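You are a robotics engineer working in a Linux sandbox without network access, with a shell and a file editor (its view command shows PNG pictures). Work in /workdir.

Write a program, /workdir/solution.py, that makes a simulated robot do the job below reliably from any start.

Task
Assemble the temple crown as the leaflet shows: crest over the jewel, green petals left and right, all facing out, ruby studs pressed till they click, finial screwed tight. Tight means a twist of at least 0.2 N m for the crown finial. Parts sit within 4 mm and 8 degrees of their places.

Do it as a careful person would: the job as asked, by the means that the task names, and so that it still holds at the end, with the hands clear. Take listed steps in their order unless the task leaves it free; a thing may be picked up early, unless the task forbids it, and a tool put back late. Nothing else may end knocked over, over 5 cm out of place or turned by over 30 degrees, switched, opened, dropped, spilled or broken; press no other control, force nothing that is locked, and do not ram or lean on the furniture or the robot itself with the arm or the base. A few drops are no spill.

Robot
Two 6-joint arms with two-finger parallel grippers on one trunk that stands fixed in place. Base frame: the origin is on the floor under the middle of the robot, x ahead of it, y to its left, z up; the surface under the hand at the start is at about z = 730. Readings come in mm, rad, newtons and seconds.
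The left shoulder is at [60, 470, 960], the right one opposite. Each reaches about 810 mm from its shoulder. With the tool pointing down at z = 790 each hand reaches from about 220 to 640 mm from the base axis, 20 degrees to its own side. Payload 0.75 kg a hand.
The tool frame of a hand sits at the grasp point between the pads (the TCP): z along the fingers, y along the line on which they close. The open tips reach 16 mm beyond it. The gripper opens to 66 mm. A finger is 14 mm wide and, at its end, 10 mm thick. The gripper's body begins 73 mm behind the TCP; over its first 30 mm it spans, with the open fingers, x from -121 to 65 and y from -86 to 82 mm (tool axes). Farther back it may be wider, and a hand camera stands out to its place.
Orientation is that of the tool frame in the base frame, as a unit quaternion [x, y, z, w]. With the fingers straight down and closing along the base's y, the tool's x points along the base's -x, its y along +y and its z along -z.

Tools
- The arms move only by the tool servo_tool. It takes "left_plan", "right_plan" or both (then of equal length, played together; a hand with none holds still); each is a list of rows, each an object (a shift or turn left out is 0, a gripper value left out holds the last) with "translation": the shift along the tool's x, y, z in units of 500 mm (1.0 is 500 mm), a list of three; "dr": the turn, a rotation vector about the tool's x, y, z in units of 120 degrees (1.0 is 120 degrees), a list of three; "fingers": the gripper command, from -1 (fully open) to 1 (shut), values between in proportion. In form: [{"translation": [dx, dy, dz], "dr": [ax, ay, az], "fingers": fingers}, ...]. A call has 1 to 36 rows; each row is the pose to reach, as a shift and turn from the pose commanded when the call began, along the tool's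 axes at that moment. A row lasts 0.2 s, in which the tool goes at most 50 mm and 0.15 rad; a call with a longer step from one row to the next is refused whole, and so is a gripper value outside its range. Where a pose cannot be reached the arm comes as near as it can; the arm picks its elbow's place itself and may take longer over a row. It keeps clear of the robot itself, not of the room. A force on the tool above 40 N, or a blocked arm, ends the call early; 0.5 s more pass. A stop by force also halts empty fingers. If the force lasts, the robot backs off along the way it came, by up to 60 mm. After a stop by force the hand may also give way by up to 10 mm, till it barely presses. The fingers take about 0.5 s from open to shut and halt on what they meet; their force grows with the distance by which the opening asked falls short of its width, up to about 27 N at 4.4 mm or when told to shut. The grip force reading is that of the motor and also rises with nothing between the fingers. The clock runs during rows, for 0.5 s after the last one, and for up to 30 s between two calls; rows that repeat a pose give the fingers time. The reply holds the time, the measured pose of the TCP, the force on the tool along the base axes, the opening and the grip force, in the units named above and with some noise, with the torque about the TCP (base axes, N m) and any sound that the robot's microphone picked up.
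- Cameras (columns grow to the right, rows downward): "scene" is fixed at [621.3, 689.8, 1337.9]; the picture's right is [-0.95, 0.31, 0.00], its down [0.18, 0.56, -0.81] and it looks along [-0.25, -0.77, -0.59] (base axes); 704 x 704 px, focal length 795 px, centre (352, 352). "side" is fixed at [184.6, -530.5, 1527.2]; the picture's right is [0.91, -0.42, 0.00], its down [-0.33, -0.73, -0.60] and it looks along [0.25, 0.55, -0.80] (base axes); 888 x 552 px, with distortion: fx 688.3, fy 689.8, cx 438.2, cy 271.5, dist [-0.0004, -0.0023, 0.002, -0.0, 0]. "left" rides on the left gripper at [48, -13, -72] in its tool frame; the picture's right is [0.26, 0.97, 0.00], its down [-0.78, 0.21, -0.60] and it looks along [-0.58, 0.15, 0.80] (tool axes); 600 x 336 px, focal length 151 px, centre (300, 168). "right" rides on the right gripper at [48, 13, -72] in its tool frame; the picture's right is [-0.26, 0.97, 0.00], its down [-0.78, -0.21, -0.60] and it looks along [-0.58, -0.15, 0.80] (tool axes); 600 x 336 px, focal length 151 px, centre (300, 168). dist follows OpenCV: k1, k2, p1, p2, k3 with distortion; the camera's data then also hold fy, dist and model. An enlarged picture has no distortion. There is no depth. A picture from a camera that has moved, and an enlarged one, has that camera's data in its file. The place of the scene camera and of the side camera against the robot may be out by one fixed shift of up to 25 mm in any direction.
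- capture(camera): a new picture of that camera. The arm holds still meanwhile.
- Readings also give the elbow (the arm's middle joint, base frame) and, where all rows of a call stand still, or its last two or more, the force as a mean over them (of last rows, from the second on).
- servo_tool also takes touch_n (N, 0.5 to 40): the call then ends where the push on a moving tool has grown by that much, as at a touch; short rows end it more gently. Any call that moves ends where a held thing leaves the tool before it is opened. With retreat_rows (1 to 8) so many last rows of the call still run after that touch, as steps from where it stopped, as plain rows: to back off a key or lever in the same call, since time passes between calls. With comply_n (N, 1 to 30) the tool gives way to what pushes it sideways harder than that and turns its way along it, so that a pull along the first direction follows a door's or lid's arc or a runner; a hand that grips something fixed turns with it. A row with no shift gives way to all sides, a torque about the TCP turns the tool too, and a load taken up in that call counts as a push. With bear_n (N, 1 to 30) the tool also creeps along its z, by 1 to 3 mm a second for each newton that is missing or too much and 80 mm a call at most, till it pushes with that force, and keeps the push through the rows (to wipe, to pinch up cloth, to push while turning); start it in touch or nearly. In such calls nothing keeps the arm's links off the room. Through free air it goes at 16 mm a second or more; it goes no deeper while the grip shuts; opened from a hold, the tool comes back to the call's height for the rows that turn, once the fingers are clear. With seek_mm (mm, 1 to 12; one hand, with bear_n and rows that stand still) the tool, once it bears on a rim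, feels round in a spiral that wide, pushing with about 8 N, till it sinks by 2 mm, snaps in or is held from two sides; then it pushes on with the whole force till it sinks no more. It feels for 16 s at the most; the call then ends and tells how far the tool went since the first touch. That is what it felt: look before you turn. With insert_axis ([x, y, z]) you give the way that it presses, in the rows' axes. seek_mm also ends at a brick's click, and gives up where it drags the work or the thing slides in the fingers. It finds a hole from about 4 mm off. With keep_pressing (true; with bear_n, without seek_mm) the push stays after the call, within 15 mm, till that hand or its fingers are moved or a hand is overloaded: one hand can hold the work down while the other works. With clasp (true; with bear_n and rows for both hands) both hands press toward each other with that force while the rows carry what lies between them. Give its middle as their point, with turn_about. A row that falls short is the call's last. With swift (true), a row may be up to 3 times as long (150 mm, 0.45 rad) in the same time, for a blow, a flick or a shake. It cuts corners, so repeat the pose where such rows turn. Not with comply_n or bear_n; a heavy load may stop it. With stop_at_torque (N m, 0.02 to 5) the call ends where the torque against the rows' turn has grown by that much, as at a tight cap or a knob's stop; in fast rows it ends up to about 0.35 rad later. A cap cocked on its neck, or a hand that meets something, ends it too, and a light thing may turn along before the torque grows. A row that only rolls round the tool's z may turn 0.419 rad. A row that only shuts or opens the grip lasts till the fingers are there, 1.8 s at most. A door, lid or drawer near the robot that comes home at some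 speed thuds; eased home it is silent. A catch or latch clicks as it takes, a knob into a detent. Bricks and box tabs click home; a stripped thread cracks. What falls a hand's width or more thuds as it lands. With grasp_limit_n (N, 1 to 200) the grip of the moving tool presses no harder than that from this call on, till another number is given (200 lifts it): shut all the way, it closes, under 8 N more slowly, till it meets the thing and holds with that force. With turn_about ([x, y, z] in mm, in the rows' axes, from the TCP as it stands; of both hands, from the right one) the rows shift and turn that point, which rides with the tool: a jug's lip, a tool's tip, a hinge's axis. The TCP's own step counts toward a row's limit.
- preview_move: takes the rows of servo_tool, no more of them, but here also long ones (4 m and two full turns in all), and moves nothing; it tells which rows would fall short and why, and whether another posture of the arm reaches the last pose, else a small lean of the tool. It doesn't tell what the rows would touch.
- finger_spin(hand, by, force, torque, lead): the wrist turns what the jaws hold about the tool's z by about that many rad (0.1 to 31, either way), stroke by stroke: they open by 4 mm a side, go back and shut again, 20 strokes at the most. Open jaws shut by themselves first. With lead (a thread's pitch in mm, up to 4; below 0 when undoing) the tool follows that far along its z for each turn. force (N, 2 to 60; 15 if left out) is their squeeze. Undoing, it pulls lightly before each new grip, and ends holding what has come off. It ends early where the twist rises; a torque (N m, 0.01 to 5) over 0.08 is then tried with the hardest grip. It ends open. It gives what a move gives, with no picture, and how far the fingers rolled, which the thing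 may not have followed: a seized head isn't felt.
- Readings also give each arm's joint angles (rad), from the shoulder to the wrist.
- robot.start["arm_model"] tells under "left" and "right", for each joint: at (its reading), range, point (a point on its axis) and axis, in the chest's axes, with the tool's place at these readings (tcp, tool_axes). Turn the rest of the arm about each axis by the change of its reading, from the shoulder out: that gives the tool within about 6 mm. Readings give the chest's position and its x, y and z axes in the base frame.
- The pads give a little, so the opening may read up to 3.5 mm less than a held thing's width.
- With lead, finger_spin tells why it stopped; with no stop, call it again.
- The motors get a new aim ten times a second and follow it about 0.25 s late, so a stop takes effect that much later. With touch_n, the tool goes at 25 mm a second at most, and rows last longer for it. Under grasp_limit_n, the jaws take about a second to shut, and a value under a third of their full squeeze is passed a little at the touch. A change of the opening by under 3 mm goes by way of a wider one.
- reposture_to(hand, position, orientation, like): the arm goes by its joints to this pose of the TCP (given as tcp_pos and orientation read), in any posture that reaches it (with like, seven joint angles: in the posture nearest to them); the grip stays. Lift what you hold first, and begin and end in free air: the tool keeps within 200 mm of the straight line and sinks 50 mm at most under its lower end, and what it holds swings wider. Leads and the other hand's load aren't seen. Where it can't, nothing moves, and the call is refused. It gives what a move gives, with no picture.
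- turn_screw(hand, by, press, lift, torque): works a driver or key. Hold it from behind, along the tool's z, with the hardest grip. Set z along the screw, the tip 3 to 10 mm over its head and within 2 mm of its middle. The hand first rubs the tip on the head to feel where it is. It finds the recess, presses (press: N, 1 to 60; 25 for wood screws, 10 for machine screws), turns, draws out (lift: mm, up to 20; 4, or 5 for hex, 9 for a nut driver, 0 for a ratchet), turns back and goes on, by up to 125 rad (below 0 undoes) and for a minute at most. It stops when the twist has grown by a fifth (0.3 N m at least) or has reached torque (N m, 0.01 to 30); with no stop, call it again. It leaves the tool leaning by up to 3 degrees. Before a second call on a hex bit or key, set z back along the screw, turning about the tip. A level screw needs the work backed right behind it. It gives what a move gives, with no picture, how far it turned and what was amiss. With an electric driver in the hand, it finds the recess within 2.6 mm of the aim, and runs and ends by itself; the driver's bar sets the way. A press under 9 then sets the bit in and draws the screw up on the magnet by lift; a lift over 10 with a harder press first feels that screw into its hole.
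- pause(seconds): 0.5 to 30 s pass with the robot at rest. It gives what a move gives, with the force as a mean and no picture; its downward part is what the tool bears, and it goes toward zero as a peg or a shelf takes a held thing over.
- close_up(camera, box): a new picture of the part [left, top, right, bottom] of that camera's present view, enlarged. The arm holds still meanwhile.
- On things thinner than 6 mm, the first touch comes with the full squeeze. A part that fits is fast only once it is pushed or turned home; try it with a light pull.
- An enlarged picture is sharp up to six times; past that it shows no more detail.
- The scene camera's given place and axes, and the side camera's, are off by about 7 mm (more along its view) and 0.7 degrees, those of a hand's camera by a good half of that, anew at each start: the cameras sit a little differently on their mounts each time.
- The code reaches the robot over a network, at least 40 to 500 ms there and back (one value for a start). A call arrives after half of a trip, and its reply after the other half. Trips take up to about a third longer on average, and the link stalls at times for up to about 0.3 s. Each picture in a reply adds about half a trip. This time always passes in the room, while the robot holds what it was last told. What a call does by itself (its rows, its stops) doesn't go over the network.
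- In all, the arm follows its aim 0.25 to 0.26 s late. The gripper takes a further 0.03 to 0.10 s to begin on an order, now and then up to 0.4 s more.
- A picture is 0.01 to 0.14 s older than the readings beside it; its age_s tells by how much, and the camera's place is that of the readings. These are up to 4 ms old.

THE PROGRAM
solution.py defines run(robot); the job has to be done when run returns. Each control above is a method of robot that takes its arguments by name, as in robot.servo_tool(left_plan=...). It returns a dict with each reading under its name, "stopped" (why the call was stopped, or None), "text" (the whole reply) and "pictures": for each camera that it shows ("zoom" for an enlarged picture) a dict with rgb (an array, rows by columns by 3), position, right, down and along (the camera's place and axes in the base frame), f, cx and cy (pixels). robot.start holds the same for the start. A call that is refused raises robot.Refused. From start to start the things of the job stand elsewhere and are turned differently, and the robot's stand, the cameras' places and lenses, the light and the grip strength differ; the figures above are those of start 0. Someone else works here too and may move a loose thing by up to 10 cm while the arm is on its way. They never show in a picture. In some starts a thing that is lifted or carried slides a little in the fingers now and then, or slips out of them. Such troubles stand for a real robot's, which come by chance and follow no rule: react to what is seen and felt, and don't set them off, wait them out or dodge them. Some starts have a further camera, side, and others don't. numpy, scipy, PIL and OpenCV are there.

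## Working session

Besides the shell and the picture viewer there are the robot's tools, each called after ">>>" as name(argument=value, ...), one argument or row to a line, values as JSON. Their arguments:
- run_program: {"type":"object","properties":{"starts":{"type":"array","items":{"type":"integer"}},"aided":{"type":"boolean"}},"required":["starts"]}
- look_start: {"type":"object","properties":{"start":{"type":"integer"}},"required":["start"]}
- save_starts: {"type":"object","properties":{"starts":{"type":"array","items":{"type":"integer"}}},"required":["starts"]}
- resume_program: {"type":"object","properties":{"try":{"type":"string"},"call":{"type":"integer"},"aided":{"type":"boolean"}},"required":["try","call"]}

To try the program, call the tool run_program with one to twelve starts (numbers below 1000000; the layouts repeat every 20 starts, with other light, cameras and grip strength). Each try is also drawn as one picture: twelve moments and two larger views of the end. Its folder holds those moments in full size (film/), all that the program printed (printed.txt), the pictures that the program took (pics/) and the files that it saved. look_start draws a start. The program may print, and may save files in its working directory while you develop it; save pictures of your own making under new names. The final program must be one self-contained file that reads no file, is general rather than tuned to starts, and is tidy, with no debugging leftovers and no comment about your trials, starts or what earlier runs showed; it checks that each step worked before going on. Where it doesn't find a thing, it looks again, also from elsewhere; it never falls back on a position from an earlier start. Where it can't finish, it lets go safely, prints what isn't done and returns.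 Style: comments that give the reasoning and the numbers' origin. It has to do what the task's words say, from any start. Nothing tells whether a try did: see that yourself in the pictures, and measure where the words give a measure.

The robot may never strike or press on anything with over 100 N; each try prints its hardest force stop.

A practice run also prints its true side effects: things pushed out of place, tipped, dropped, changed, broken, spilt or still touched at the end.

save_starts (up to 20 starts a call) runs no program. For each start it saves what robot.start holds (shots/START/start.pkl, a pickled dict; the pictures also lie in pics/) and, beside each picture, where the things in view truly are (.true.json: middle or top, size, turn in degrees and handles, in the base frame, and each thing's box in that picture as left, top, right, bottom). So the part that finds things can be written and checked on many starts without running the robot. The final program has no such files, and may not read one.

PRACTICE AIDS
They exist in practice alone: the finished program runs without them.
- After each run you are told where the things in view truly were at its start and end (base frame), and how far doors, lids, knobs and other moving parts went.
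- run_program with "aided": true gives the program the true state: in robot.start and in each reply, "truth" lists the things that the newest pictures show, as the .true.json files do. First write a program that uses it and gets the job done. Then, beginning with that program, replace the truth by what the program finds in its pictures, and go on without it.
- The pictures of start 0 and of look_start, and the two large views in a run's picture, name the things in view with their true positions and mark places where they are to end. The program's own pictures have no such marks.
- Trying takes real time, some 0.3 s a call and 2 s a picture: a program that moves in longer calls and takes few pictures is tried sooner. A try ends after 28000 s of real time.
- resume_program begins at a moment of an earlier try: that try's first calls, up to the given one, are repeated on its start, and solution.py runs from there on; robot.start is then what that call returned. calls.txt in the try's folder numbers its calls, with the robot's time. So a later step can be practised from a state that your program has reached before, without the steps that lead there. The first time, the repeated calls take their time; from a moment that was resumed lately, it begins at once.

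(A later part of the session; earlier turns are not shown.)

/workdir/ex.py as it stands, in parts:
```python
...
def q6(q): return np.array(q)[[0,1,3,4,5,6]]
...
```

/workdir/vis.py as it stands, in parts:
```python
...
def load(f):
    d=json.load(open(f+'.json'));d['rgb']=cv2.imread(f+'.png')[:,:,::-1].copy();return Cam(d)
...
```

>>> run_program(
  starts=[0,3,12],
  aided=true,
)

```text
start 0: the program ran to its end; ended at 187 s after 162 calls; force stops 0; side effects: none; picture: runs/008_start0/film.png
truly, at the start (base frame, mm): red petal middle [342.0, -176.0, 780.0], turned -90.0 degrees; green petal middle [342.0, -246.0, 780.0], turned -90.0 degrees; red petal middle [342.0, -316.0, 780.0], turned -90.0 degrees; red petal middle [412.0, -176.0, 780.0], turned -90.0 degrees; red petal middle [412.0, -246.0, 780.0], turned -90.0 degrees; green petal middle [412.0, -316.0, 780.0], turned -90.0 degrees; gold crest middle [492.0, -186.0, 791.0], turned -90.0 degrees; halo middle [567.0, -301.0, 828.0], turned -90.0 degrees; wide tier middle [447.0, 105.0, 773.0], turned -7.0 degrees; round tier middle [314.0, 336.0, 761.0], turned 153.0 degrees; beaded ring middle [535.0, 222.0, 751.0], turned 102.0 degrees; small tier middle [493.0, 327.0, 758.0], turned 6.0 degrees; ruby stud middle [522.0, 24.0, 760.0], turned -90.0 degrees; ruby stud middle [522.0, -26.0, 760.0], turned -90.0 degrees; ruby stud middle [522.0, -76.0, 760.0], turned -90.0 degrees; ruby stud middle [572.0, 24.0, 760.0], turned -90.0 degrees
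truly, at the end (base frame, mm): red petal middle [342.0, -176.0, 780.0], turned -90.0 degrees; green petal middle [342.0, -246.0, 780.0], turned -90.0 degrees; red petal middle [342.0, -316.0, 780.0], turned -90.0 degrees; red petal middle [412.0, -176.0, 780.0], turned -90.0 degrees; red petal middle [412.0, -246.0, 780.0], turned -90.0 degrees; green petal middle [412.0, -316.0, 780.0], turned -90.0 degrees; gold crest middle [492.0, -186.0, 791.0], turned -90.0 degrees; halo middle [567.0, -301.0, 828.0], turned -90.0 degrees; wide tier middle [447.0, 105.0, 773.0], turned -7.0 degrees; round tier middle [314.0, 336.0, 761.0], turned 153.0 degrees; beaded ring middle [535.0, 222.0, 751.0], turned 102.0 degrees; small tier middle [493.0, 327.0, 758.0], turned 6.0 degrees; ruby stud middle [522.0, 24.0, 760.0], turned -90.0 degrees; ruby stud middle [522.0, -26.0, 760.0], turned -90.0 degrees; ruby stud middle [522.0, -76.0, 760.0], turned -90.0 degrees; ruby stud middle [572.0, 24.0, 760.0], turned -90.0 degrees
start 1797843543.338968 /workdir/runs/008_start0 True 2
end 1797843716.7368681 173.39790034294128 187.0

start 3: the program ran to its end; ended at 204 s after 163 calls; force stops 0; side effects: none; picture: runs/008_start3/film.png
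truly, at the start (base frame, mm): red petal middle [292.0, -126.0, 780.0], turned -90.0 degrees; green petal middle [292.0, -196.0, 780.0], turned -90.0 degrees; red petal middle [292.0, -266.0, 780.0], turned -90.0 degrees; red petal middle [362.0, -126.0, 780.0], turned -90.0 degrees; red petal middle [362.0, -196.0, 780.0], turned -90.0 degrees; green petal middle [362.0, -266.0, 780.0], turned -90.0 degrees; gold crest middle [442.0, -136.0, 791.0], turned -90.0 degrees; halo middle [517.0, -251.0, 828.0], turned -90.0 degrees; wide tier middle [314.0, 192.0, 773.0], turned -61.0 degrees; round tier middle [467.0, 379.0, 761.0], turned -24.0 degrees; beaded ring middle [549.0, 115.0, 751.0], turned -91.0 degrees; small tier middle [562.0, -84.0, 758.0], turned -60.0 degrees; ruby stud middle [472.0, 74.0, 760.0], turned -90.0 degrees; ruby stud middle [472.0, 24.0, 760.0], turned -90.0 degrees; ruby stud middle [472.0, -26.0, 760.0], turned -90.0 degrees; ruby stud middle [522.0, 74.0, 760.0], turned -90.0 degrees
truly, at the end (base frame, mm): red petal middle [292.0, -126.0, 780.0], turned -90.0 degrees; green petal middle [292.0, -196.0, 780.0], turned -90.0 degrees; red petal middle [292.0, -266.0, 780.0], turned -90.0 degrees; red petal middle [362.0, -126.0, 780.0], turned -90.0 degrees; red petal middle [362.0, -196.0, 780.0], turned -90.0 degrees; green petal middle [362.0, -266.0, 780.0], turned -90.0 degrees; gold crest middle [442.0, -136.0, 791.0], turned -90.0 degrees; halo middle [517.0, -251.0, 828.0], turned -90.0 degrees; wide tier middle [314.0, 192.0, 773.0], turned -61.0 degrees; round tier middle [467.0, 379.0, 761.0], turned -24.0 degrees; beaded ring middle [549.0, 115.0, 751.0], turned -91.0 degrees; small tier middle [562.0, -84.0, 758.0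], turned -60.0 degrees; ruby stud middle [472.0, 74.0, 760.0], turned -90.0 degrees; ruby stud middle [472.0, 24.0, 760.0], turned -90.0 degrees; ruby stud middle [472.0, -26.0, 760.0], turned -90.0 degrees; ruby stud middle [522.0, 74.0, 760.0], turned -90.0 degrees
start 1797843545.6848829 /workdir/runs/008_start3 True 2
end 1797843736.1577206 190.47283816337585 204.2

start 12: the program ran to its end; ended at 248 s after 163 calls; force stops 0; side effects: none; picture: runs/008_start12/film.png
truly, at the start (base frame, mm): red petal middle [342.0, -226.0, 780.0], turned -90.0 degrees; green petal middle [342.0, -296.0, 780.0], turned -90.0 degrees; red petal middle [342.0, -366.0, 780.0], turned -90.0 degrees; red petal middle [412.0, -226.0, 780.0], turned -90.0 degrees; red petal middle [412.0, -296.0, 780.0], turned -90.0 degrees; green petal middle [412.0, -366.0, 780.0], turned -90.0 degrees; gold crest middle [492.0, -236.0, 791.0], turned -90.0 degrees; halo middle [567.0, -351.0, 828.0], turned -90.0 degrees; wide tier middle [437.0, 324.0, 767.0], turned 102.0 degrees; round tier middle [344.0, 120.0, 761.0], turned 109.0 degrees; beaded ring middle [572.0, 146.0, 751.0], turned -78.0 degrees; small tier middle [470.0, 168.0, 758.0], turned -72.0 degrees; ruby stud middle [522.0, -26.0, 760.0], turned -90.0 degrees; ruby stud middle [522.0, -76.0, 760.0], turned -90.0 degrees; ruby stud middle [522.0, -126.0, 760.0], turned -90.0 degrees; ruby stud middle [572.0, -26.0, 760.0], turned -90.0 degrees
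truly, at the end (base frame, mm): red petal middle [342.0, -226.0, 780.0], turned -90.0 degrees; green petal middle [342.0, -296.0, 780.0], turned -90.0 degrees; red petal middle [342.0, -366.0, 780.0], turned -90.0 degrees; red petal middle [412.0, -226.0, 780.0], turned -90.0 degrees; red petal middle [412.0, -296.0, 780.0], turned -90.0 degrees; green petal middle [412.0, -366.0, 780.0], turned -90.0 degrees; gold crest middle [492.0, -236.0, 791.0], turned -90.0 degrees; halo middle [567.0, -351.0, 828.0], turned -90.0 degrees; wide tier middle [437.0, 324.0, 767.0], turned 102.0 degrees; round tier middle [344.0, 120.0, 761.0], turned 109.0 degrees; beaded ring middle [572.0, 146.0, 751.0], turned -78.0 degrees; small tier middle [470.0, 168.0, 758.0], turned -72.0 degrees; ruby stud middle [522.0, -26.0, 760.0], turned -90.0 degrees; ruby stud middle [522.0, -76.0, 760.0], turned -90.0 degrees; ruby stud middle [522.0, -126.0, 760.0], turned -90.0 degrees; ruby stud middle [572.0, -26.0, 760.0], turned -90.0 degrees
start 1797843545.069404 /workdir/runs/008_start12 True 2
end 1797843757.6990464 212.62964296340942 247.9
```

```bash
cd /workdir; for s in 0 3 12; do grep -E "^(tray|left|right|errors)" runs/008_start$s/log.txt; done; grep -vE "^(tray|left|right|errors)" runs/008_start0/log.txt | head -44; grep -vE "^(tray|left|right|errors)" runs/008_start12/log.txt | head -33
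```

```text
tray [385.18 -37.21 746.76] [-0.01  0.01 -0.01] 0.7791225416036308
right 0 hits 688 0.85 pred [-8.45 -4.05 -0.6 ] [ 3.4  -1.26 -4.14] after [-0.01 -0.   -0.01] [ 0. -0. -0.] nudge [-0.01 -0.   -0.  ] arr [-1.48 -2.74  7.26  7.63 -8.89  0.13]
right 1 hits 646 0.85 pred [-3.9  -2.49 -0.11] [0.51 0.41 0.03] after [ 0.03 -0.02  0.04] [0.01 0.01 0.  ] nudge [-0.01 -0.01  0.04] arr [ 1.28  4.99 -8.59  3.91  4.34 -1.05]
right 2 hits 788 0.8 pred [1.32 0.88 0.54] [-0.17  0.16  0.24] after [0.09 0.04 0.11] [-0.    0.03 -0.  ] nudge [ 0.02 -0.01  0.04] arr [  1.4    5.28 -10.26   0.38   9.01  -6.18]
right 3 hits 846 0.86 pred [-0.34 -0.57 -0.34] [-0.    0.01 -0.01] after [-0.07 -0.05 -0.03] [ 0.01 -0.02  0.  ] nudge [-0.07 -0.14 -0.06] arr [-1.68  4.47 -2.8   0.57  4.02  0.7 ]
right 4 hits 762 0.78 pred [ 0.2   0.09 -0.19] [-0.04 -0.04 -0.  ] after [ 0.01  0.02 -0.07] [-0.01 -0.   -0.  ] nudge [ 0.06 -0.01 -0.05] arr [ 3.16 15.46 -3.82 -0.11  7.28  7.22]
right 5 hits 774 0.87 pred [-0.16  0.22  0.12] [ 0.02 -0.08 -0.01] after [-0.07  0.03 -0.01] [-0.01 -0.02 -0.  ] nudge [0.   0.08 0.06] arr [1.15 3.76 5.23 4.26 2.1  2.13]
right 6 hits 671 0.84 pred [0.1  0.63 0.41] [-0.08  0.01  0.05] after [0.04 0.19 0.14] [-0.05  0.02 -0.  ] nudge [0.08 0.19 0.11] arr [ 2.58 14.4  -5.21 -7.83  2.09 13.57]
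right 7 hits 702 0.85 pred [-0.09 -0.3   0.04] [ 0.05  0.06 -0.1 ] after [ 0.02 -0.02  0.05] [ 0.01  0.01 -0.  ] nudge [-0.03 -0.03  0.08] arr [  0.27  14.32 -23.4   -4.77  15.32  -0.29]
errors [ -4.75  -3.02   0.84  28.87 -59.44  52.46] [-18.46 -12.71   1.56] [ 2.28  4.41 -4.75] [-1.72 -1.01  2.55] [ 3.76 -4.44 -1.68]
left 0 hits 700 0.8 pred [-12.76  -9.94   0.27] [ 0.37 -1.2   1.25] after [-0.01 -0.01 -0.01] [ 0. -0.  0.] nudge [-0.01 -0.   -0.  ] arr [ 1.38 -2.24 -0.62  0.19  1.15 -4.63]
left 1 hits 787 0.89 pred [  4.95 -10.87   3.56] [-0.18 -0.18  0.14] after [ 0.02 -0.02  0.03] [0.   0.01 0.  ] nudge [ 0.01 -0.02  0.02] arr [ 1.49  1.03 -2.51  9.02 -0.53  1.81]
left 2 hits 763 0.83 pred [-0.07 -0.    0.28] [ 0.04  0.03 -0.05] after [ 0.02 -0.03  0.05] [0.01 0.01 0.  ] nudge [-0.01  0.    0.04] arr [ -0.54  11.41   2.17  10.85   1.64 -11.07]
left 3 hits 789 0.84 pred [ 0.17 -0.6   0.13] [0.06 0.   0.05] after [ 0.03 -0.13  0.08] [0.03 0.01 0.01] nudge [-0.02 -0.08  0.03] arr [-5.31  1.12 -4.89  4.91 10.36 -6.8 ]
left 4 hits 687 0.85 pred [-0.07  0.03 -0.3 ] [ 0.02 -0.05  0.  ] after [-0.05 -0.02 -0.08] [ 0.01 -0.02  0.  ] nudge [-0.01 -0.01 -0.09] arr [-4.72  1.43 -8.   12.26  3.54 -1.93]
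left 5 hits 696 0.87 pred [ 0.09  0.17 -0.09] [-0.04 -0.01 -0.  ] after [-0.01  0.05 -0.04] [-0.01 -0.   -0.  ] nudge [ 0.06  0.04 -0.08] arr [ 0.19 17.73  3.42  9.97 -1.    1.3 ]
left 6 hits 718 0.86 pred [ 0.01 -0.28 -0.06] [-0.02  0.01 -0.  ] after [ 0.01 -0.04 -0.03] [ 0.01 -0.    0.  ] nudge [ 0.06 -0.11 -0.07] arr [ 0.5  16.79  1.06  6.15  8.41 -4.4 ]
left 7 hits 713 0.81 pred [-0.18  0.4  -0.01] [ 0.   -0.01 -0.01] after [-0.02  0.09 -0.05] [-0.02 -0.01 -0.01] nudge [-0.06  0.1  -0.05] arr [-4.42 15.93 -3.14  6.71  5.12 -2.22]
errors [ -3.67  -0.66  -5.38  25.2    0.76 -32.82] [ -8.44 -13.34  -0.6 ] [-0.6   1.53 -3.67] [-0.93 -6.2  -3.63] [ 0.99 -0.58 -1.05]
tray [345.64  14.2  724.4 ] [ 0.  0. -0.] 0.7655068078668684
right 0 hits 685 0.87 pred [ 1.84 -5.37  2.62] [ 0.91 -3.05  1.75] after [-0.01 -0.01 -0.01] [ 0. -0. -0.] nudge [-0. -0. -0.] arr [-0.49  5.81 -8.34 10.97  2.06 -4.3 ]
right 1 hits 634 0.86 pred [-0.09  1.48 -0.53] [-0.81 -0.05 -0.09] after [-0.02  0.04 -0.06] [-0.01 -0.01 -0.01] nudge [ 0.    0.01 -0.06] arr [-1.45 -0.59 -3.81  3.46  6.18  0.38]
right 2 hits 755 0.78 pred [-2.72 -1.1  -1.45] [ 0.03 -0.03  0.22] after [-0.08 -0.04 -0.1 ] [ 0.   -0.03  0.01] nudge [-0.03 -0.02 -0.02] arr [ 0.61  1.64 -2.19  0.29  8.62 -4.63]
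right 3 hits 681 0.79 pred [-0.   -0.09 -0.21] [-0.01  0.06 -0.  ] after [ 0.02  0.01 -0.01] [-0.  0. -0.] nudge [ 0.01 -0.01 -0.04] arr [ 3.82  6.99  2.83 -3.94  3.53  2.63]
right 4 hits 695 0.83 pred [-0.03 -0.17 -0.13] [-0.04 -0.07 -0.01] after [-0.05 -0.01 -0.08] [-0.   -0.02  0.  ] nudge [ 0.02 -0.06 -0.01] arr [  6.16  11.87 -17.71  -3.    17.72   8.81]
right 5 hits 586 0.83 pred [0.28 0.45 0.14] [0.07 0.16 0.02] after [0.13 0.07 0.1 ] [-0.01  0.03 -0.  ] nudge [0.04 0.16 0.01] arr [ 2.99 -0.56  4.66  1.21 -2.7   4.48]
right 6 hits 654 0.82 pred [-0.07  0.04 -0.07] [-0.08 -0.08 -0.01] after [-0.02  0.09  0.01] [-0.02 -0.   -0.  ] nudge [-0.    0.06  0.04] arr [ 3.15 -0.72 -6.74 -8.6  15.03  7.72]
right 7 hits 772 0.85 pred [-0.44 -0.39 -0.24] [ 0.05 -0.02  0.01] after [-0.17 -0.07 -0.03] [ 0.02 -0.04  0.  ] nudge [-0.13 -0.06 -0.03] arr [-1.64  4.14 -7.62  3.47 12.16 -5.18]
errors [  2.84   6.1    0.95 -24.32 -41.02 -19.4 ] [-3.87 -8.18 -0.23] [-1.7  -9.05  2.84] [ 0.82  0.19 -4.01] [-7.25 -1.5  -1.74]
left 0 hits 722 0.82 pred [-1.91 -6.19  3.69] [-1.1   2.04  0.37] after [0.01 0.   0.01] [-0.  0. -0.] nudge [ 0. -0.  0.] arr [ 2.04 -9.1  10.22  8.84 -4.76 -0.05]
left 1 hits 738 0.87 pred [ 6.63 -4.34  2.02] [ 0.5  -0.3   0.15] after [ 0.01 -0.03  0.01] [0.01 0.   0.  ] nudge [ 0.   -0.01  0.03] arr [-1.83  3.58 -0.69  6.42  0.27 -1.  ]
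left 2 hits 756 0.82 pred [-0.29  0.12 -0.34] [ 0.06 -0.09  0.11] after [-0.06 -0.04 -0.05] [ 0.01 -0.02  0.01] nudge [-0.05  0.03  0.  ] arr [  0.67  14.68  -0.69   9.13  -2.61 -10.25]
left 3 hits 757 0.83 pred [ 0.29 -0.79  0.49] [-0.02  0.16 -0.09] after [ 0.08 -0.14  0.16] [0.03 0.03 0.01] nudge [-0.03 -0.12  0.08] arr [ 0.59  3.99 -3.89  3.74  3.77 -2.6 ]
left 4 hits 725 0.85 pred [ 0.06 -0.42 -0.03] [ 0.01 -0.01 -0.04] after [ 0.01 -0.08 -0.  ] [0.02 0.   0.  ] nudge [-0.03 -0.11 -0.04] arr [-1.72  5.48 -2.93  8.65  8.08 -1.28]
left 5 hits 787 0.84 pred [ 0.58  0.8  -0.02] [-0.04 -0.14 -0.  ] after [ 0.01  0.01 -0.03] [-0.01  0.   -0.  ] nudge [ 0.07  0.   -0.06] arr [ 0.88 14.85 -2.43 -1.86 -1.38  3.02]
left 6 hits 835 0.86 pred [ 0.02 -0.34  0.21] [0.09 0.05 0.06] after [ 0.04 -0.1   0.07] [ 0.03  0.01 -0.  ] nudge [ 0.02 -0.1  -0.01] arr [ 3.59  7.18 -1.44 -9.04  0.52  8.67]
left 7 hits 601 0.87 pred [-0.12  0.29  0.15] [-0.04  0.   -0.06] after [0.01 0.05 0.02] [-0.01  0.   -0.01] nudge [0.02 0.05 0.02] arr [  1.35  10.16 -13.47   0.5   13.54   5.95]
errors [  6.72  -1.49   1.51 -41.02   5.06  17.38] [ 5.25 -8.22 -1.2 ] [-2.09 -1.21  6.72] [-1.22 -1.57 -5.91] [-0.96 -1.26 -0.27]
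tray [407.62 -77.43 742.19] [-0.   -0.01  0.  ] 0.783661119515885
right 0 hits 708 0.87 pred [10.86 -3.79  7.05] [ 0.83  0.17 -0.62] after [ 0.01 -0.    0.  ] [0. 0. 0.] nudge [ 0. -0.  0.] arr [-0.37 -1.02  1.23  2.81 -0.21  0.51]
right 1 hits 685 0.85 pred [4.83 5.56 1.3 ] [0.07 0.36 0.04] after [0.04 0.01 0.04] [-0.    0.01  0.  ] nudge [0.01 0.01 0.04] arr [-0.13 -0.32  0.77  5.32 -1.34 -5.66]
right 2 hits 677 0.83 pred [ 0.38 -2.65 -0.51] [-0.19 -0.11 -0.28] after [-0.01 -0.04 -0.02] [ 0.01 -0.    0.01] nudge [ 0.04 -0.07 -0.01] arr [  3.65   6.17   2.02 -10.03  -3.01   7.53]
right 3 hits 748 0.8 pred [-0.61 -0.08 -0.08] [-0.04 -0.   -0.04] after [-0.14 -0.   -0.02] [ 0.   -0.03  0.  ] nudge [-0.13 -0.02  0.05] arr [ 1.56  0.27  0.98 -3.09  2.57 -2.81]
right 4 hits 691 0.83 pred [-0.25 -0.57 -0.19] [-0.   -0.01  0.05] after [-0.07 -0.1  -0.06] [ 0.02 -0.02  0.01] nudge [-0.12 -0.22 -0.  ] arr [-1.29  6.85  2.52 -2.39 -2.37 -0.97]
right 5 hits 708 0.75 pred [0.28 0.17 0.15] [ 0.05  0.05 -0.01] after [ 0.06 -0.01  0.02] [ 0.    0.01 -0.  ] nudge [ 0.02 -0.01  0.03] arr [ 1.04 -4.05 11.13 -1.22 -8.7  -2.02]
right 6 hits 717 0.82 pred [-0.14 -0.5  -0.69] [-0.07 -0.04 -0.06] after [-0.08 -0.05 -0.09] [ 0.01 -0.02  0.  ] nudge [-0.04 -0.12 -0.06] arr [  0.87   8.1   10.36 -13.85  -7.91   7.  ]
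right 7 hits 747 0.82 pred [-0.1   0.23 -0.03] [ 0.01  0.   -0.  ] after [-0.03  0.03 -0.02] [-0.01 -0.01 -0.  ] nudge [-0.03  0.04 -0.01] arr [-0.74  5.94 12.05 -4.1  -7.1  -0.31]
errors [-1.45  0.17  5.06 16.94 -9.79  3.24] [15.16 -3.12  2.12] [ 0.66 -1.7  -1.45] [ 2.48  0.72 -7.04] [ 0.48 -1.89 -1.8 ]
left 0 hits 692 0.75 pred [12.37  3.04  1.41] [ 0.17  1.45 -0.72] after [0.01 0.01 0.01] [-0.  0. -0.] nudge [0.01 0.   0.  ] arr [-1.71  1.01 -5.44  5.57  6.66 -0.86]
left 1 hits 751 0.82 pred [ 7.8  -1.87  1.2 ] [1.08 0.1  0.11] after [ 0.04 -0.05  0.06] [0.01 0.01 0.  ] nudge [0.   0.   0.04] arr [-1.48 13.45  2.25  5.33  2.61 -6.01]
left 2 hits 790 0.84 pred [-0.08 -0.82  0.03] [0.05 0.01 0.02] after [-0.03 -0.1   0.01] [ 0.02 -0.01  0.  ] nudge [-0.06 -0.17 -0.01] arr [-0.65  2.38 -6.61  0.72  8.49 -3.52]
left 3 hits 742 0.84 pred [0.39 0.61 1.17] [0.03 0.01 0.06] after [-0.02 -0.    0.13] [ 0.02 -0.01  0.  ] nudge [-0.08  0.11  0.17] arr [-0.55 15.83 -2.28  4.07  2.84 -4.66]
left 4 hits 725 0.8 pred [ 0.01 -0.28 -0.3 ] [ 0.02 -0.05  0.  ] after [-0.   -0.08  0.02] [0.02 0.   0.  ] nudge [-0.02 -0.06 -0.  ] arr [-0.43 -1.17 -3.73  5.52  8.2  -1.88]
left 5 hits 715 0.8 pred [ 0.09 -0.18 -0.21] [-0.01 -0.01  0.02] after [-0.   -0.06 -0.07] [ 0.01 -0.01  0.01] nudge [ 0.05 -0.1  -0.09] arr [-4.37 12.61  3.42  8.74  3.64 -4.55]
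left 6 hits 658 0.75 pred [-0.08  0.08 -0.21] [-0.03 -0.02  0.  ] after [-0.04 -0.04 -0.13] [-0.   -0.02  0.  ] nudge [ 0.01 -0.   -0.12] arr [-1.93 15.01 -3.92  4.2  10.6  -0.47]
left 7 hits 645 0.75 pred [ 0.02 -0.14  0.31] [-0.01 -0.03  0.01] after [ 0.   -0.02  0.05] [0.   0.01 0.  ] nudge [ 0.02 -0.07  0.09] arr [-2.83  1.51 -4.58  9.11  8.83 -3.35]
errors [  3.58  -1.31   5.01 -21.76  23.69  19.73] [19.9  -0.99  0.32] [ 0.65 -1.63  3.58] [-3.34 -1.54 -2.76] [-10.26  -0.89   0.44]
arrive [0.71 0.28 1.59 0.1  0.94 2.77] [-0.16  0.8  -5.99]
 glide -25 [0.15 0.63 0.34] [ 0.6   0.79 -2.14  0.53  0.44 12.01]
  settle [-0.08  0.48 -0.65] [ -1.24   1.39   0.73   7.6   -2.25 -10.18] [-1. -1.  1.  1. -1. -1.]
  settle [-0.7  -1.28 -0.99] [-0.19  1.38 -1.25 -4.15  8.97 -4.1 ] [ 1. -1. -1. -1.  1.  1.]
  settle [ 0.19  0.09 -0.16] [-1.4   0.68 -0.14  4.65 -0.67 -6.88] [ 1. -1.  1.  1. -1.  1.]
  settle [ 1.01 -0.38 -0.96] [ 0.09  0.92  2.65 -6.   -7.45  8.8 ] [ 1. -1.  1. -1. -1.  1.]
  settle [-2.07  0.21 -1.05] [2.45 0.72 0.68 1.03 6.37 2.96] [ 1. -1. -1.  1.  1. -1.]
  settle [0.59 0.96 0.59] [-0.61  0.33 -1.05  5.15 -3.94 -1.94] [-1. -1. -1.  1. -1. -1.]
 glide -4 [1.63 1.36 3.08] [-1.24 -3.45 -1.87  5.48 -7.66 -0.72]
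 glide -4 [1.18 0.63 3.37] [-1.79 -6.3   1.39  5.68 -7.78 -2.91]
 glide -4 [1.48 0.4  3.98] [-1.35 -7.79  1.8   1.64 -8.76  1.78]
arrive [ 0.69  0.53  1.14 -0.02  1.5   2.52] [0.99 0.63 2.6 ]
 glide -25 [2.78 1.35 3.52] [-1.14 -3.85 -4.98 -0.55 -8.32  0.94]
  settle [-1.39 -1.87 -1.27] [-0.61  3.56 -1.96 -1.42 13.31 -1.3 ] [ 1.  1.  1. -1.  1. -1.]
  settle [ 0.33  0.61 -1.38] [ 1.3   2.55  0.34 -2.02 -3.99 -3.51] [ 1. -1.  1. -1. -1. -1.]
  settle [-1.85  1.13 -3.48] [ 0.79  3.13  6.51  8.32 -5.11 -2.86] [-1. -1.  1.  1.  1. -1.]
  settle [ 0.21 -1.18 -1.  ] [ 0.18  3.74 -3.12 -5.86  6.37 -6.96] [-1. -1. -1. -1.  1. -1.]
  settle [ 1.06  0.99 -0.73] [-0.58  3.57 -3.52  2.   -3.27  1.12] [-1. -1.  1.  1. -1.  1.]
  settle [-1.64  0.21  0.05] [-0.06 -3.87  6.47  6.31 -1.95  6.57] [ 1. -1.  1.  1.  1.  1.]
 glide -4 [ 0.04 -0.2   2.08] [-0.32 -5.66  2.67 -0.06 -2.11  7.62]
 glide -4 [ 0.43 -0.7   4.3 ] [  0.11 -10.28   3.04  -4.36  -1.7    6.31]
 glide -4 [ 0.83 -0.61  5.94] [ -0.15 -13.21   2.53  -4.6   -2.26   6.44]
arrive [ 1.02  0.5   1.25 -0.35  1.7  -0.94] [ 1.41 -1.01  1.99]
 glide -25 [0.44 1.62 7.6 ] [  0.77 -14.11  -5.56   1.01   0.86  -1.26]
  settle [ 0.54 -1.01 -0.58] [-1.87 -4.26  8.61 -0.9  -8.53  1.66] [-1.  1.  1.  1. -1.  1.]
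  settle [-0.65 -1.38 -0.86] [ 0.14  4.4  -2.01 -1.34 10.07  1.24] [ 1.  1. -1.  1.  1.  1.]
  settle [-0.26 -0.13 -1.06] [ 0.22  2.96 -0.7   0.22  1.87  1.45] [ 1. -1.  1.  1. -1.  1.]
  settle [-0.07  0.48 -1.33] [ 1.39  2.69  0.5  -1.6  -2.36  3.7 ] [ 1. -1.  1.  1. -1.  1.]
  settle [ 0.24 -0.64 -2.06] [-1.18  3.31  2.15 -0.15 -1.6   1.27] [-1. -1.  1.  1.  1.  1.]
  settle [ 0.66 -0.45 -0.56] [-0.82  2.28 -1.06 -2.31  1.16  1.73] [ 1. -1. -1.  1.  1.  1.]
 glide -4 [1.22 1.41 0.96] [-0.51  0.11 -4.78 -0.26 -3.27  2.48]
 glide -4 [1.37 1.54 2.99] [ 0.3  -4.3  -4.55 -2.43 -3.28  0.3 ]
 glide -4 [1.64 1.97 5.26] [-0.18 -9.53 -4.91 -1.24 -4.6  -3.58]
arrive [ 0.58  0.27  1.6   0.23  1.57 -2.39] [0.54 0.78 0.87]
 glide -25 [0.2  0.71 4.51] [  1.48 -15.66   4.46   0.01  -8.05   8.41]
  settle [-0.86  0.03 -0.56] [-0.36  2.62 -0.33  3.11  4.18 -6.3 ] [-1.  1. -1.  1.  1. -1.]
  settle [ 1.43 -0.99 -1.46] [-1.05  4.02 -1.87 -6.3  -1.46 -5.68] [-1. -1. -1. -1. -1.  1.]
  settle [ 0.    0.7  -2.27] [-0.84  2.43  4.88  4.99 -9.11  5.11] [ 1. -1.  1.  1. -1.  1.]
  settle [-1.21 -1.15 -0.81] [ 1.24  0.54  2.54 -4.21  3.81  2.87] [ 1. -1. -1. -1.  1. -1.]
  settle [0.57 1.52 0.46] [ 1.78  0.63 -3.11  1.64 -2.36  0.06] [-1. -1. -1.  1. -1. -1.]
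  settle [-0.02 -0.71  1.17] [-4.58 -0.17 -2.09  5.77  7.02 -6.  ] [-1. -1.  1.  1.  1. -1.]
 glide -4 [ 1.47 -1.62  3.48] [-3.99 -4.54 -6.36 -3.61  9.27 -1.98]
 glide -4 [ 1.53 -0.64  4.93] [-4.14 -6.97 -7.73  0.84  9.47 -2.37]
 glide -4 [ 1.96 -0.26  5.34] [-4.42 -6.55 -9.85  1.81 10.2  -4.33]
arrive [ 0.63  0.57  1.08 -0.13  1.5   1.55] [-1.5   0.33  0.3 ]
 glide -25 [0.13 0.44 0.32] [-0.34 -1.7   1.7   2.27 -3.76 -7.82]
  settle [ 0.22 -1.35 -0.22] [-0.09  4.4  -6.37 -5.85 10.36  1.54] [-1.  1. -1. -1.  1.  1.]
  settle [ 0.43  1.44 -1.67] [-0.46  4.96 -3.36  5.85 -2.71  4.99] [-1. -1.  1.  1. -1.  1.]
  settle [-0.88 -0.66 -3.  ] [-0.51  3.64  3.74  1.25  0.29  3.15] [ 1. -1.  1. -1.  1. -1.]
  settle [ 0.53 -0.95  0.09] [-0.52  3.28 -5.63 -4.03  7.12  1.04] [ 1. -1. -1. -1.  1. -1.]
  settle [ 0.33  0.54 -2.88] [-0.75  3.64  3.21  3.08 -7.52 -1.39] [ 1. -1.  1.  1. -1. -1.]
  settle [-0.17 -0.05  1.02] [-0.81 -3.94  3.19  2.35 -2.68 -2.13] [ 1. -1. -1. -1.  1. -1.]
 glide -4 [-0.09 -0.58  0.81] [  0.01  -8.18  11.57  -2.39 -11.07   1.35]
 glide -4 [ 0.2  -0.69  1.91] [ 0.17 -8.84  9.17 -4.12 -8.75  3.47]
 glide -4 [ 0.1  -0.19  5.61] [  1.4  -12.8    3.55  -4.83  -1.75   3.95]
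arrive [ 0.54  0.62  1.01 -0.14  1.77  2.68] [-0.08  2.12  7.08]
 glide -25 [-0.61  2.03  7.02] [  2.08 -16.47   1.98   5.46  -2.88  -1.67]
  settle [ 0.47 -1.3  -0.04] [ 1.17  0.09  1.05 -9.73  0.41 -0.81] [-1.  1. -1. -1.  1.  1.]
  settle [-0.01  1.51 -0.09] [ 0.07  4.1  -7.26  6.42  4.14  1.94] [-1.  1. -1.  1.  1.  1.]
  settle [ 0.47 -0.89 -3.  ] [-2.91  4.26  2.95  1.92 -4.37  0.28] [-1. -1.  1. -1. -1.  1.]
  settle [-0.42 -1.5  -0.82] [-1.84  5.61 -5.03 -1.2  10.91  3.41] [ 1. -1. -1. -1.  1.  1.]
  settle [-0.15  1.2  -3.92] [  4.48   3.69   7.09  -4.98 -11.05   2.21] [ 1. -1.  1. -1. -1.  1.]
  settle [-1.62  1.41 -0.2 ] [ 2.19  1.36 -1.26  5.06  4.99  2.45] [-1. -1. -1.  1.  1.  1.]
 glide -4 [-1.33  1.12  1.42] [ 0.05 -4.36  2.02  8.2   1.03  0.5 ]
 glide -4 [-1.04  1.12  2.23] [-1.   -3.98 -1.53  9.9   3.97 -0.89]
 glide -4 [-1.15  1.22  3.74] [-1.44 -7.   -1.81 11.66  5.12 -1.61]
arrive [ 0.79  0.05  1.89 -0.32  1.   -2.15] [-0.22 -1.99  3.03]
 glide -25 [-1.03 -0.88  7.41] [ -0.12 -24.88   8.31   0.01  -3.76   0.36]
  settle [ 0.65 -0.69 -1.21] [-1.06  7.18 -6.11 -1.1   9.14  0.31] [ 1.  1. -1. -1.  1.  1.]
  settle [ 0.55  0.19 -2.4 ] [ 0.04  6.72 -0.18 -2.61 -3.09  2.85] [ 1. -1.  1. -1. -1.  1.]
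  settle [-1.94 -0.38 -0.68] [ 0.52 -1.7   3.04  6.76  3.08  4.73] [ 1. -1.  1.  1.  1.  1.]
  settle [1.46 0.9  2.19] [ 1.02 -1.01 -5.01 -5.17  0.65 -1.12] [-1.  1. -1. -1. -1. -1.]
  settle [-0.03  0.71  0.53] [ -1.17  -1.68  -0.     5.81  -3.21 -10.11] [-1.  1.  1.  1. -1. -1.]
  settle [-0.56 -1.29 -0.31] [ 0.15 -1.05  2.4  -3.05  3.32  1.54] [ 1.  1.  1. -1.  1.  1.]
 glide -4 [ 0.34 -1.45 -0.1 ] [ -0.12  -4.73   8.92 -10.8   -8.99  12.16]
 glide -4 [ 0.54 -1.27  1.6 ] [  0.9   -6.96   6.13 -12.62  -4.73  15.22]
 glide -4 [ 0.13 -1.51  1.11] [  1.17  -7.63   8.93 -13.37  -6.82  14.84]
```

```bash
cd /workdir; cat > t3.py <<'E'
import pickle,numpy as np
from ex import *
np.set_printoptions(precision=0,suppress=True,linewidth=200)
L=pickle.load(open('runs/004_start0/log.pkl','rb'))
q0=L[0][1]
for t,qc,qm,r in L[26:]:
    print(t,((qc-q0)*1000).round(0)+0,((q6(r['right_joint angles'])-q0)*1000).round(1),np.array(r['right_moment'])*100)
E
python3 t3.py | awk 'NR>36'
```

```text
j2 [  0.   0. -12.   0.   0.   0.] [ -1.   5. -10.  -2.   4.  -2.] [-4.  1.  2.]
j2 [ 0.  0. -8.  0.  0.  0.] [ -1.   5. -10.  -1.  -3.  -2.] [-5.  4.  5.]
j2 [ 0.  0. -4.  0.  0.  0.] [  1.   5. -10.   8.   4.  -5.] [ 4. -5. -5.]
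j2 [0. 0. 0. 0. 0. 0.] [ -1.   5. -10.   5.   4.  -5.] [-8.  6. -3.]
j3 [0. 0. 0. 5. 0. 0.] [ -1.   5. -10.   6.   6.  -5.] [ 3. -9.  5.]
j3 [ 0.  0.  0. 10.  0.  0.] [ -1.   5. -10.   6.   7.  -4.] [ 5. -4.  6.]
j3 [ 0.  0.  0. 15.  0.  0.] [ -1.   5. -10.  13.   4.  -2.] [-10.   5.   7.]
j3 [ 0.  0.  0. 20.  0.  0.] [-1.  5. -8. 13.  2. -2.] [-8.  1.  7.]
j3 [ 0.  0.  0. 25.  0.  0.] [-1.  5. -8. 15.  6.  2.] [ -1. -11.  14.]
j3 [ 0.  0.  0. 30.  0.  0.] [-1.  5. -8. 22.  2.  2.] [-11.  -2.   3.]
j3 [ 0.  0.  0. 25.  0.  0.] [-1.  5. -6. 22.  2.  2.] [-6.  2.  7.]
j3 [ 0.  0.  0. 20.  0.  0.] [-1.  5. -6. 20.  4.  2.] [ 7. -3. -2.]
j3 [ 0.  0.  0. 15.  0.  0.] [-1.  5. -6. 20.  4.  2.] [5. 0. 0.]
j3 [ 0.  0.  0. 10.  0.  0.] [-1.  5. -6.  6.  4.  3.] [ 6. -3.  2.]
j3 [0. 0. 0. 5. 0. 0.] [-1.  5. -6.  8.  9.  3.] [  4. -11.   1.]
j3 [0. 0. 0. 0. 0. 0.] [-1.  5. -6.  8.  4. -5.] [-5. 10. -8.]
j3 [ 0.  0.  0. -5.  0.  0.] [-1.  5. -6. -4.  2. -5.] [ 5.  0. 10.]
j3 [  0.   0.   0. -10.   0.   0.] [-1.  5. -6. -4.  4. -5.] [ 6.  0. -4.]
j3 [  0.   0.   0. -15.   0.   0.] [-1.  5. -6. -4.  4. -5.] [ 8. -2. -5.]
j3 [  0.   0.   0. -20.   0.   0.] [ -1.   5.  -6. -16.   4.  -4.] [-2.  1.  8.]
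j3 [  0.   0.   0. -15.   0.   0.] [ -1.   5.  -6. -18.   4.  -4.] [-4. -1.  3.]
j3 [  0.   0.   0. -10.   0.   0.] [ -1.   5.  -6. -13.   4.  -2.] [-11.   2.   3.]
j3 [ 0.  0.  0. -5.  0.  0.] [ -1.   5.  -6. -11.   4.  -2.] [-12.  -1.   5.]
j3 [0. 0. 0. 0. 0. 0.] [-1.  5. -6. -6.  4.  0.] [ 1. -8.  8.]
j4 [0. 0. 0. 0. 5. 0.] [-1.  5. -6.  1. 11.  0.] [ 5. -6. -3.]
j4 [ 0.  0.  0.  0. 10.  0.] [-1.  5. -6. -2. 14.  0.] [ 4. -5.  2.]
j4 [ 0.  0.  0.  0. 15.  0.] [-1.  5. -6. -2. 14.  0.] [ 3. -6.  3.]
j4 [ 0.  0.  0.  0. 20.  0.] [-1.  5. -6.  5. 21.  0.] [ 7. -3. -4.]
j4 [ 0.  0.  0.  0. 25.  0.] [-1.  5. -6. -2. 28.  0.] [ 3. -3.  4.]
j4 [ 0.  0.  0.  0. 30.  0.] [-1.  5. -6. -6. 34.  0.] [ 2. -2.  2.]
j4 [ 0.  0.  0.  0. 25.  0.] [-1.  5. -6. -6. 34.  0.] [ 5. -3.  6.]
j4 [ 0.  0.  0.  0. 20.  0.] [ 1.  5. -6.  1. 28.  0.] [-4.  4. -2.]
j4 [ 0.  0.  0.  0. 15.  0.] [ 1.  5. -6.  1. 28.  0.] [ 6. -1. -4.]
j4 [ 0.  0.  0.  0. 10.  0.] [-1.  5. -6. -4. 16.  0.] [-4.  8.  4.]
j4 [0. 0. 0. 0. 5. 0.] [ 1.  5. -6. -4. 16.  0.] [-5.  4.  6.]
j4 [0. 0. 0. 0. 0. 0.] [ 1.  5. -6.  3.  7.  0.] [-5.  8. -6.]
j4 [ 0.  0.  0.  0. -5.  0.] [ 1.  5. -6.  3.  6.  0.] [ 3.  3. -1.]
j4 [  0.   0.   0.   0. -10.   0.] [ 1.  5. -6. -8.  2.  2.] [-4.  5.  2.]
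j4 [  0.   0.   0.   0. -15.   0.] [ 1.  5. -6. -2. -7.  2.] [-6.  9. -2.]
j4 [  0.   0.   0.   0. -20.   0.] [ 1.  5. -6. -2. -7.  2.] [-3.  5. -4.]
j4 [  0.   0.   0.   0. -15.   0.] [ 1.  5. -6. -1. -8.  2.] [-8.  9.  1.]
j4 [  0.   0.   0.   0. -10.   0.] [ 1.  5. -6. -4. -5.  2.] [ 4. -3.  4.]
j4 [ 0.  0.  0.  0. -5.  0.] [ 1.  5. -6. -4. -5.  2.] [ 8. -1.  2.]
j4 [0. 0. 0. 0. 0. 0.] [ 1.  5. -8. -1.  2.  2.] [ 7. -8.  0.]
j5 [0. 0. 0. 0. 0. 5.] [ 1.  5. -8. -2.  2.  2.] [ 6. -4.  3.]
j5 [ 0.  0.  0.  0.  0. 10.] [ 1.  5. -8. -1. 11.  3.] [-3. -9.  7.]
j5 [ 0.  0.  0.  0.  0. 15.] [ 1.  5. -8. -1. 13.  3.] [ 3. -5.  8.]
j5 [ 0.  0.  0.  0.  0. 20.] [ 1.  5. -8. -1. 14. 16.] [ 1. -8.  7.]
j5 [ 0.  0.  0.  0.  0. 25.] [ 1.  5. -8. -1. 14. 16.] [-1. -9.  8.]
j5 [ 0.  0.  0.  0.  0. 30.] [ 1.  5. -8. -4.  2. 31.] [-8.  7.  6.]
j5 [ 0.  0.  0.  0.  0. 25.] [ 1.  5. -8.  3.  7. 28.] [ 3. -3. -6.]
j5 [ 0.  0.  0.  0.  0. 20.] [ 1.  5. -8.  3.  7. 24.] [ 2. -2. -6.]
j5 [ 0.  0.  0.  0.  0. 15.] [ 1.  5. -8. -6.  7. 24.] [ 8. -2. -2.]
j5 [ 0.  0.  0.  0.  0. 10.] [ 1.  5. -8. -6.  7. 24.] [ 6.  1. -8.]
j5 [0. 0. 0. 0. 0. 5.] [ 1.  5. -8.  1.  9. 12.] [ 8. -5. -8.]
j5 [0. 0. 0. 0. 0. 0.] [ 1.  5. -8. -1.  7.  9.] [-4.  7. -9.]
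j5 [ 0.  0.  0.  0.  0. -5.] [ 1.  5. -8. -2.  6.  9.] [-2.  8. -6.]
j5 [  0.   0.   0.   0.   0. -10.] [ 1.  5. -8. -1.  9.  2.] [10. -3. -2.]
j5 [  0.   0.   0.   0.   0. -15.] [  1.   5. -10.  -6.   9.  -4.] [-3.  3. -6.]
j5 [  0.   0.   0.   0.   0. -20.] [  1.   5. -10.   1.   9. -16.] [ 4. -3. -7.]
j5 [  0.   0.   0.   0.   0. -15.] [  1.   5. -10.   3.   7. -16.] [-7.  3. -3.]
j5 [  0.   0.   0.   0.   0. -10.] [  1.   5.  -8.   3.   6. -16.] [-4.  8. -6.]
j5 [ 0.  0.  0.  0.  0. -5.] [ 1.  5. -8. -4.  9. -7.] [ 6. -9.  1.]
j5 [0. 0. 0. 0. 0. 0.] [  1.   5. -10.   1.   9.  -7.] [-1. -7.  1.]
```

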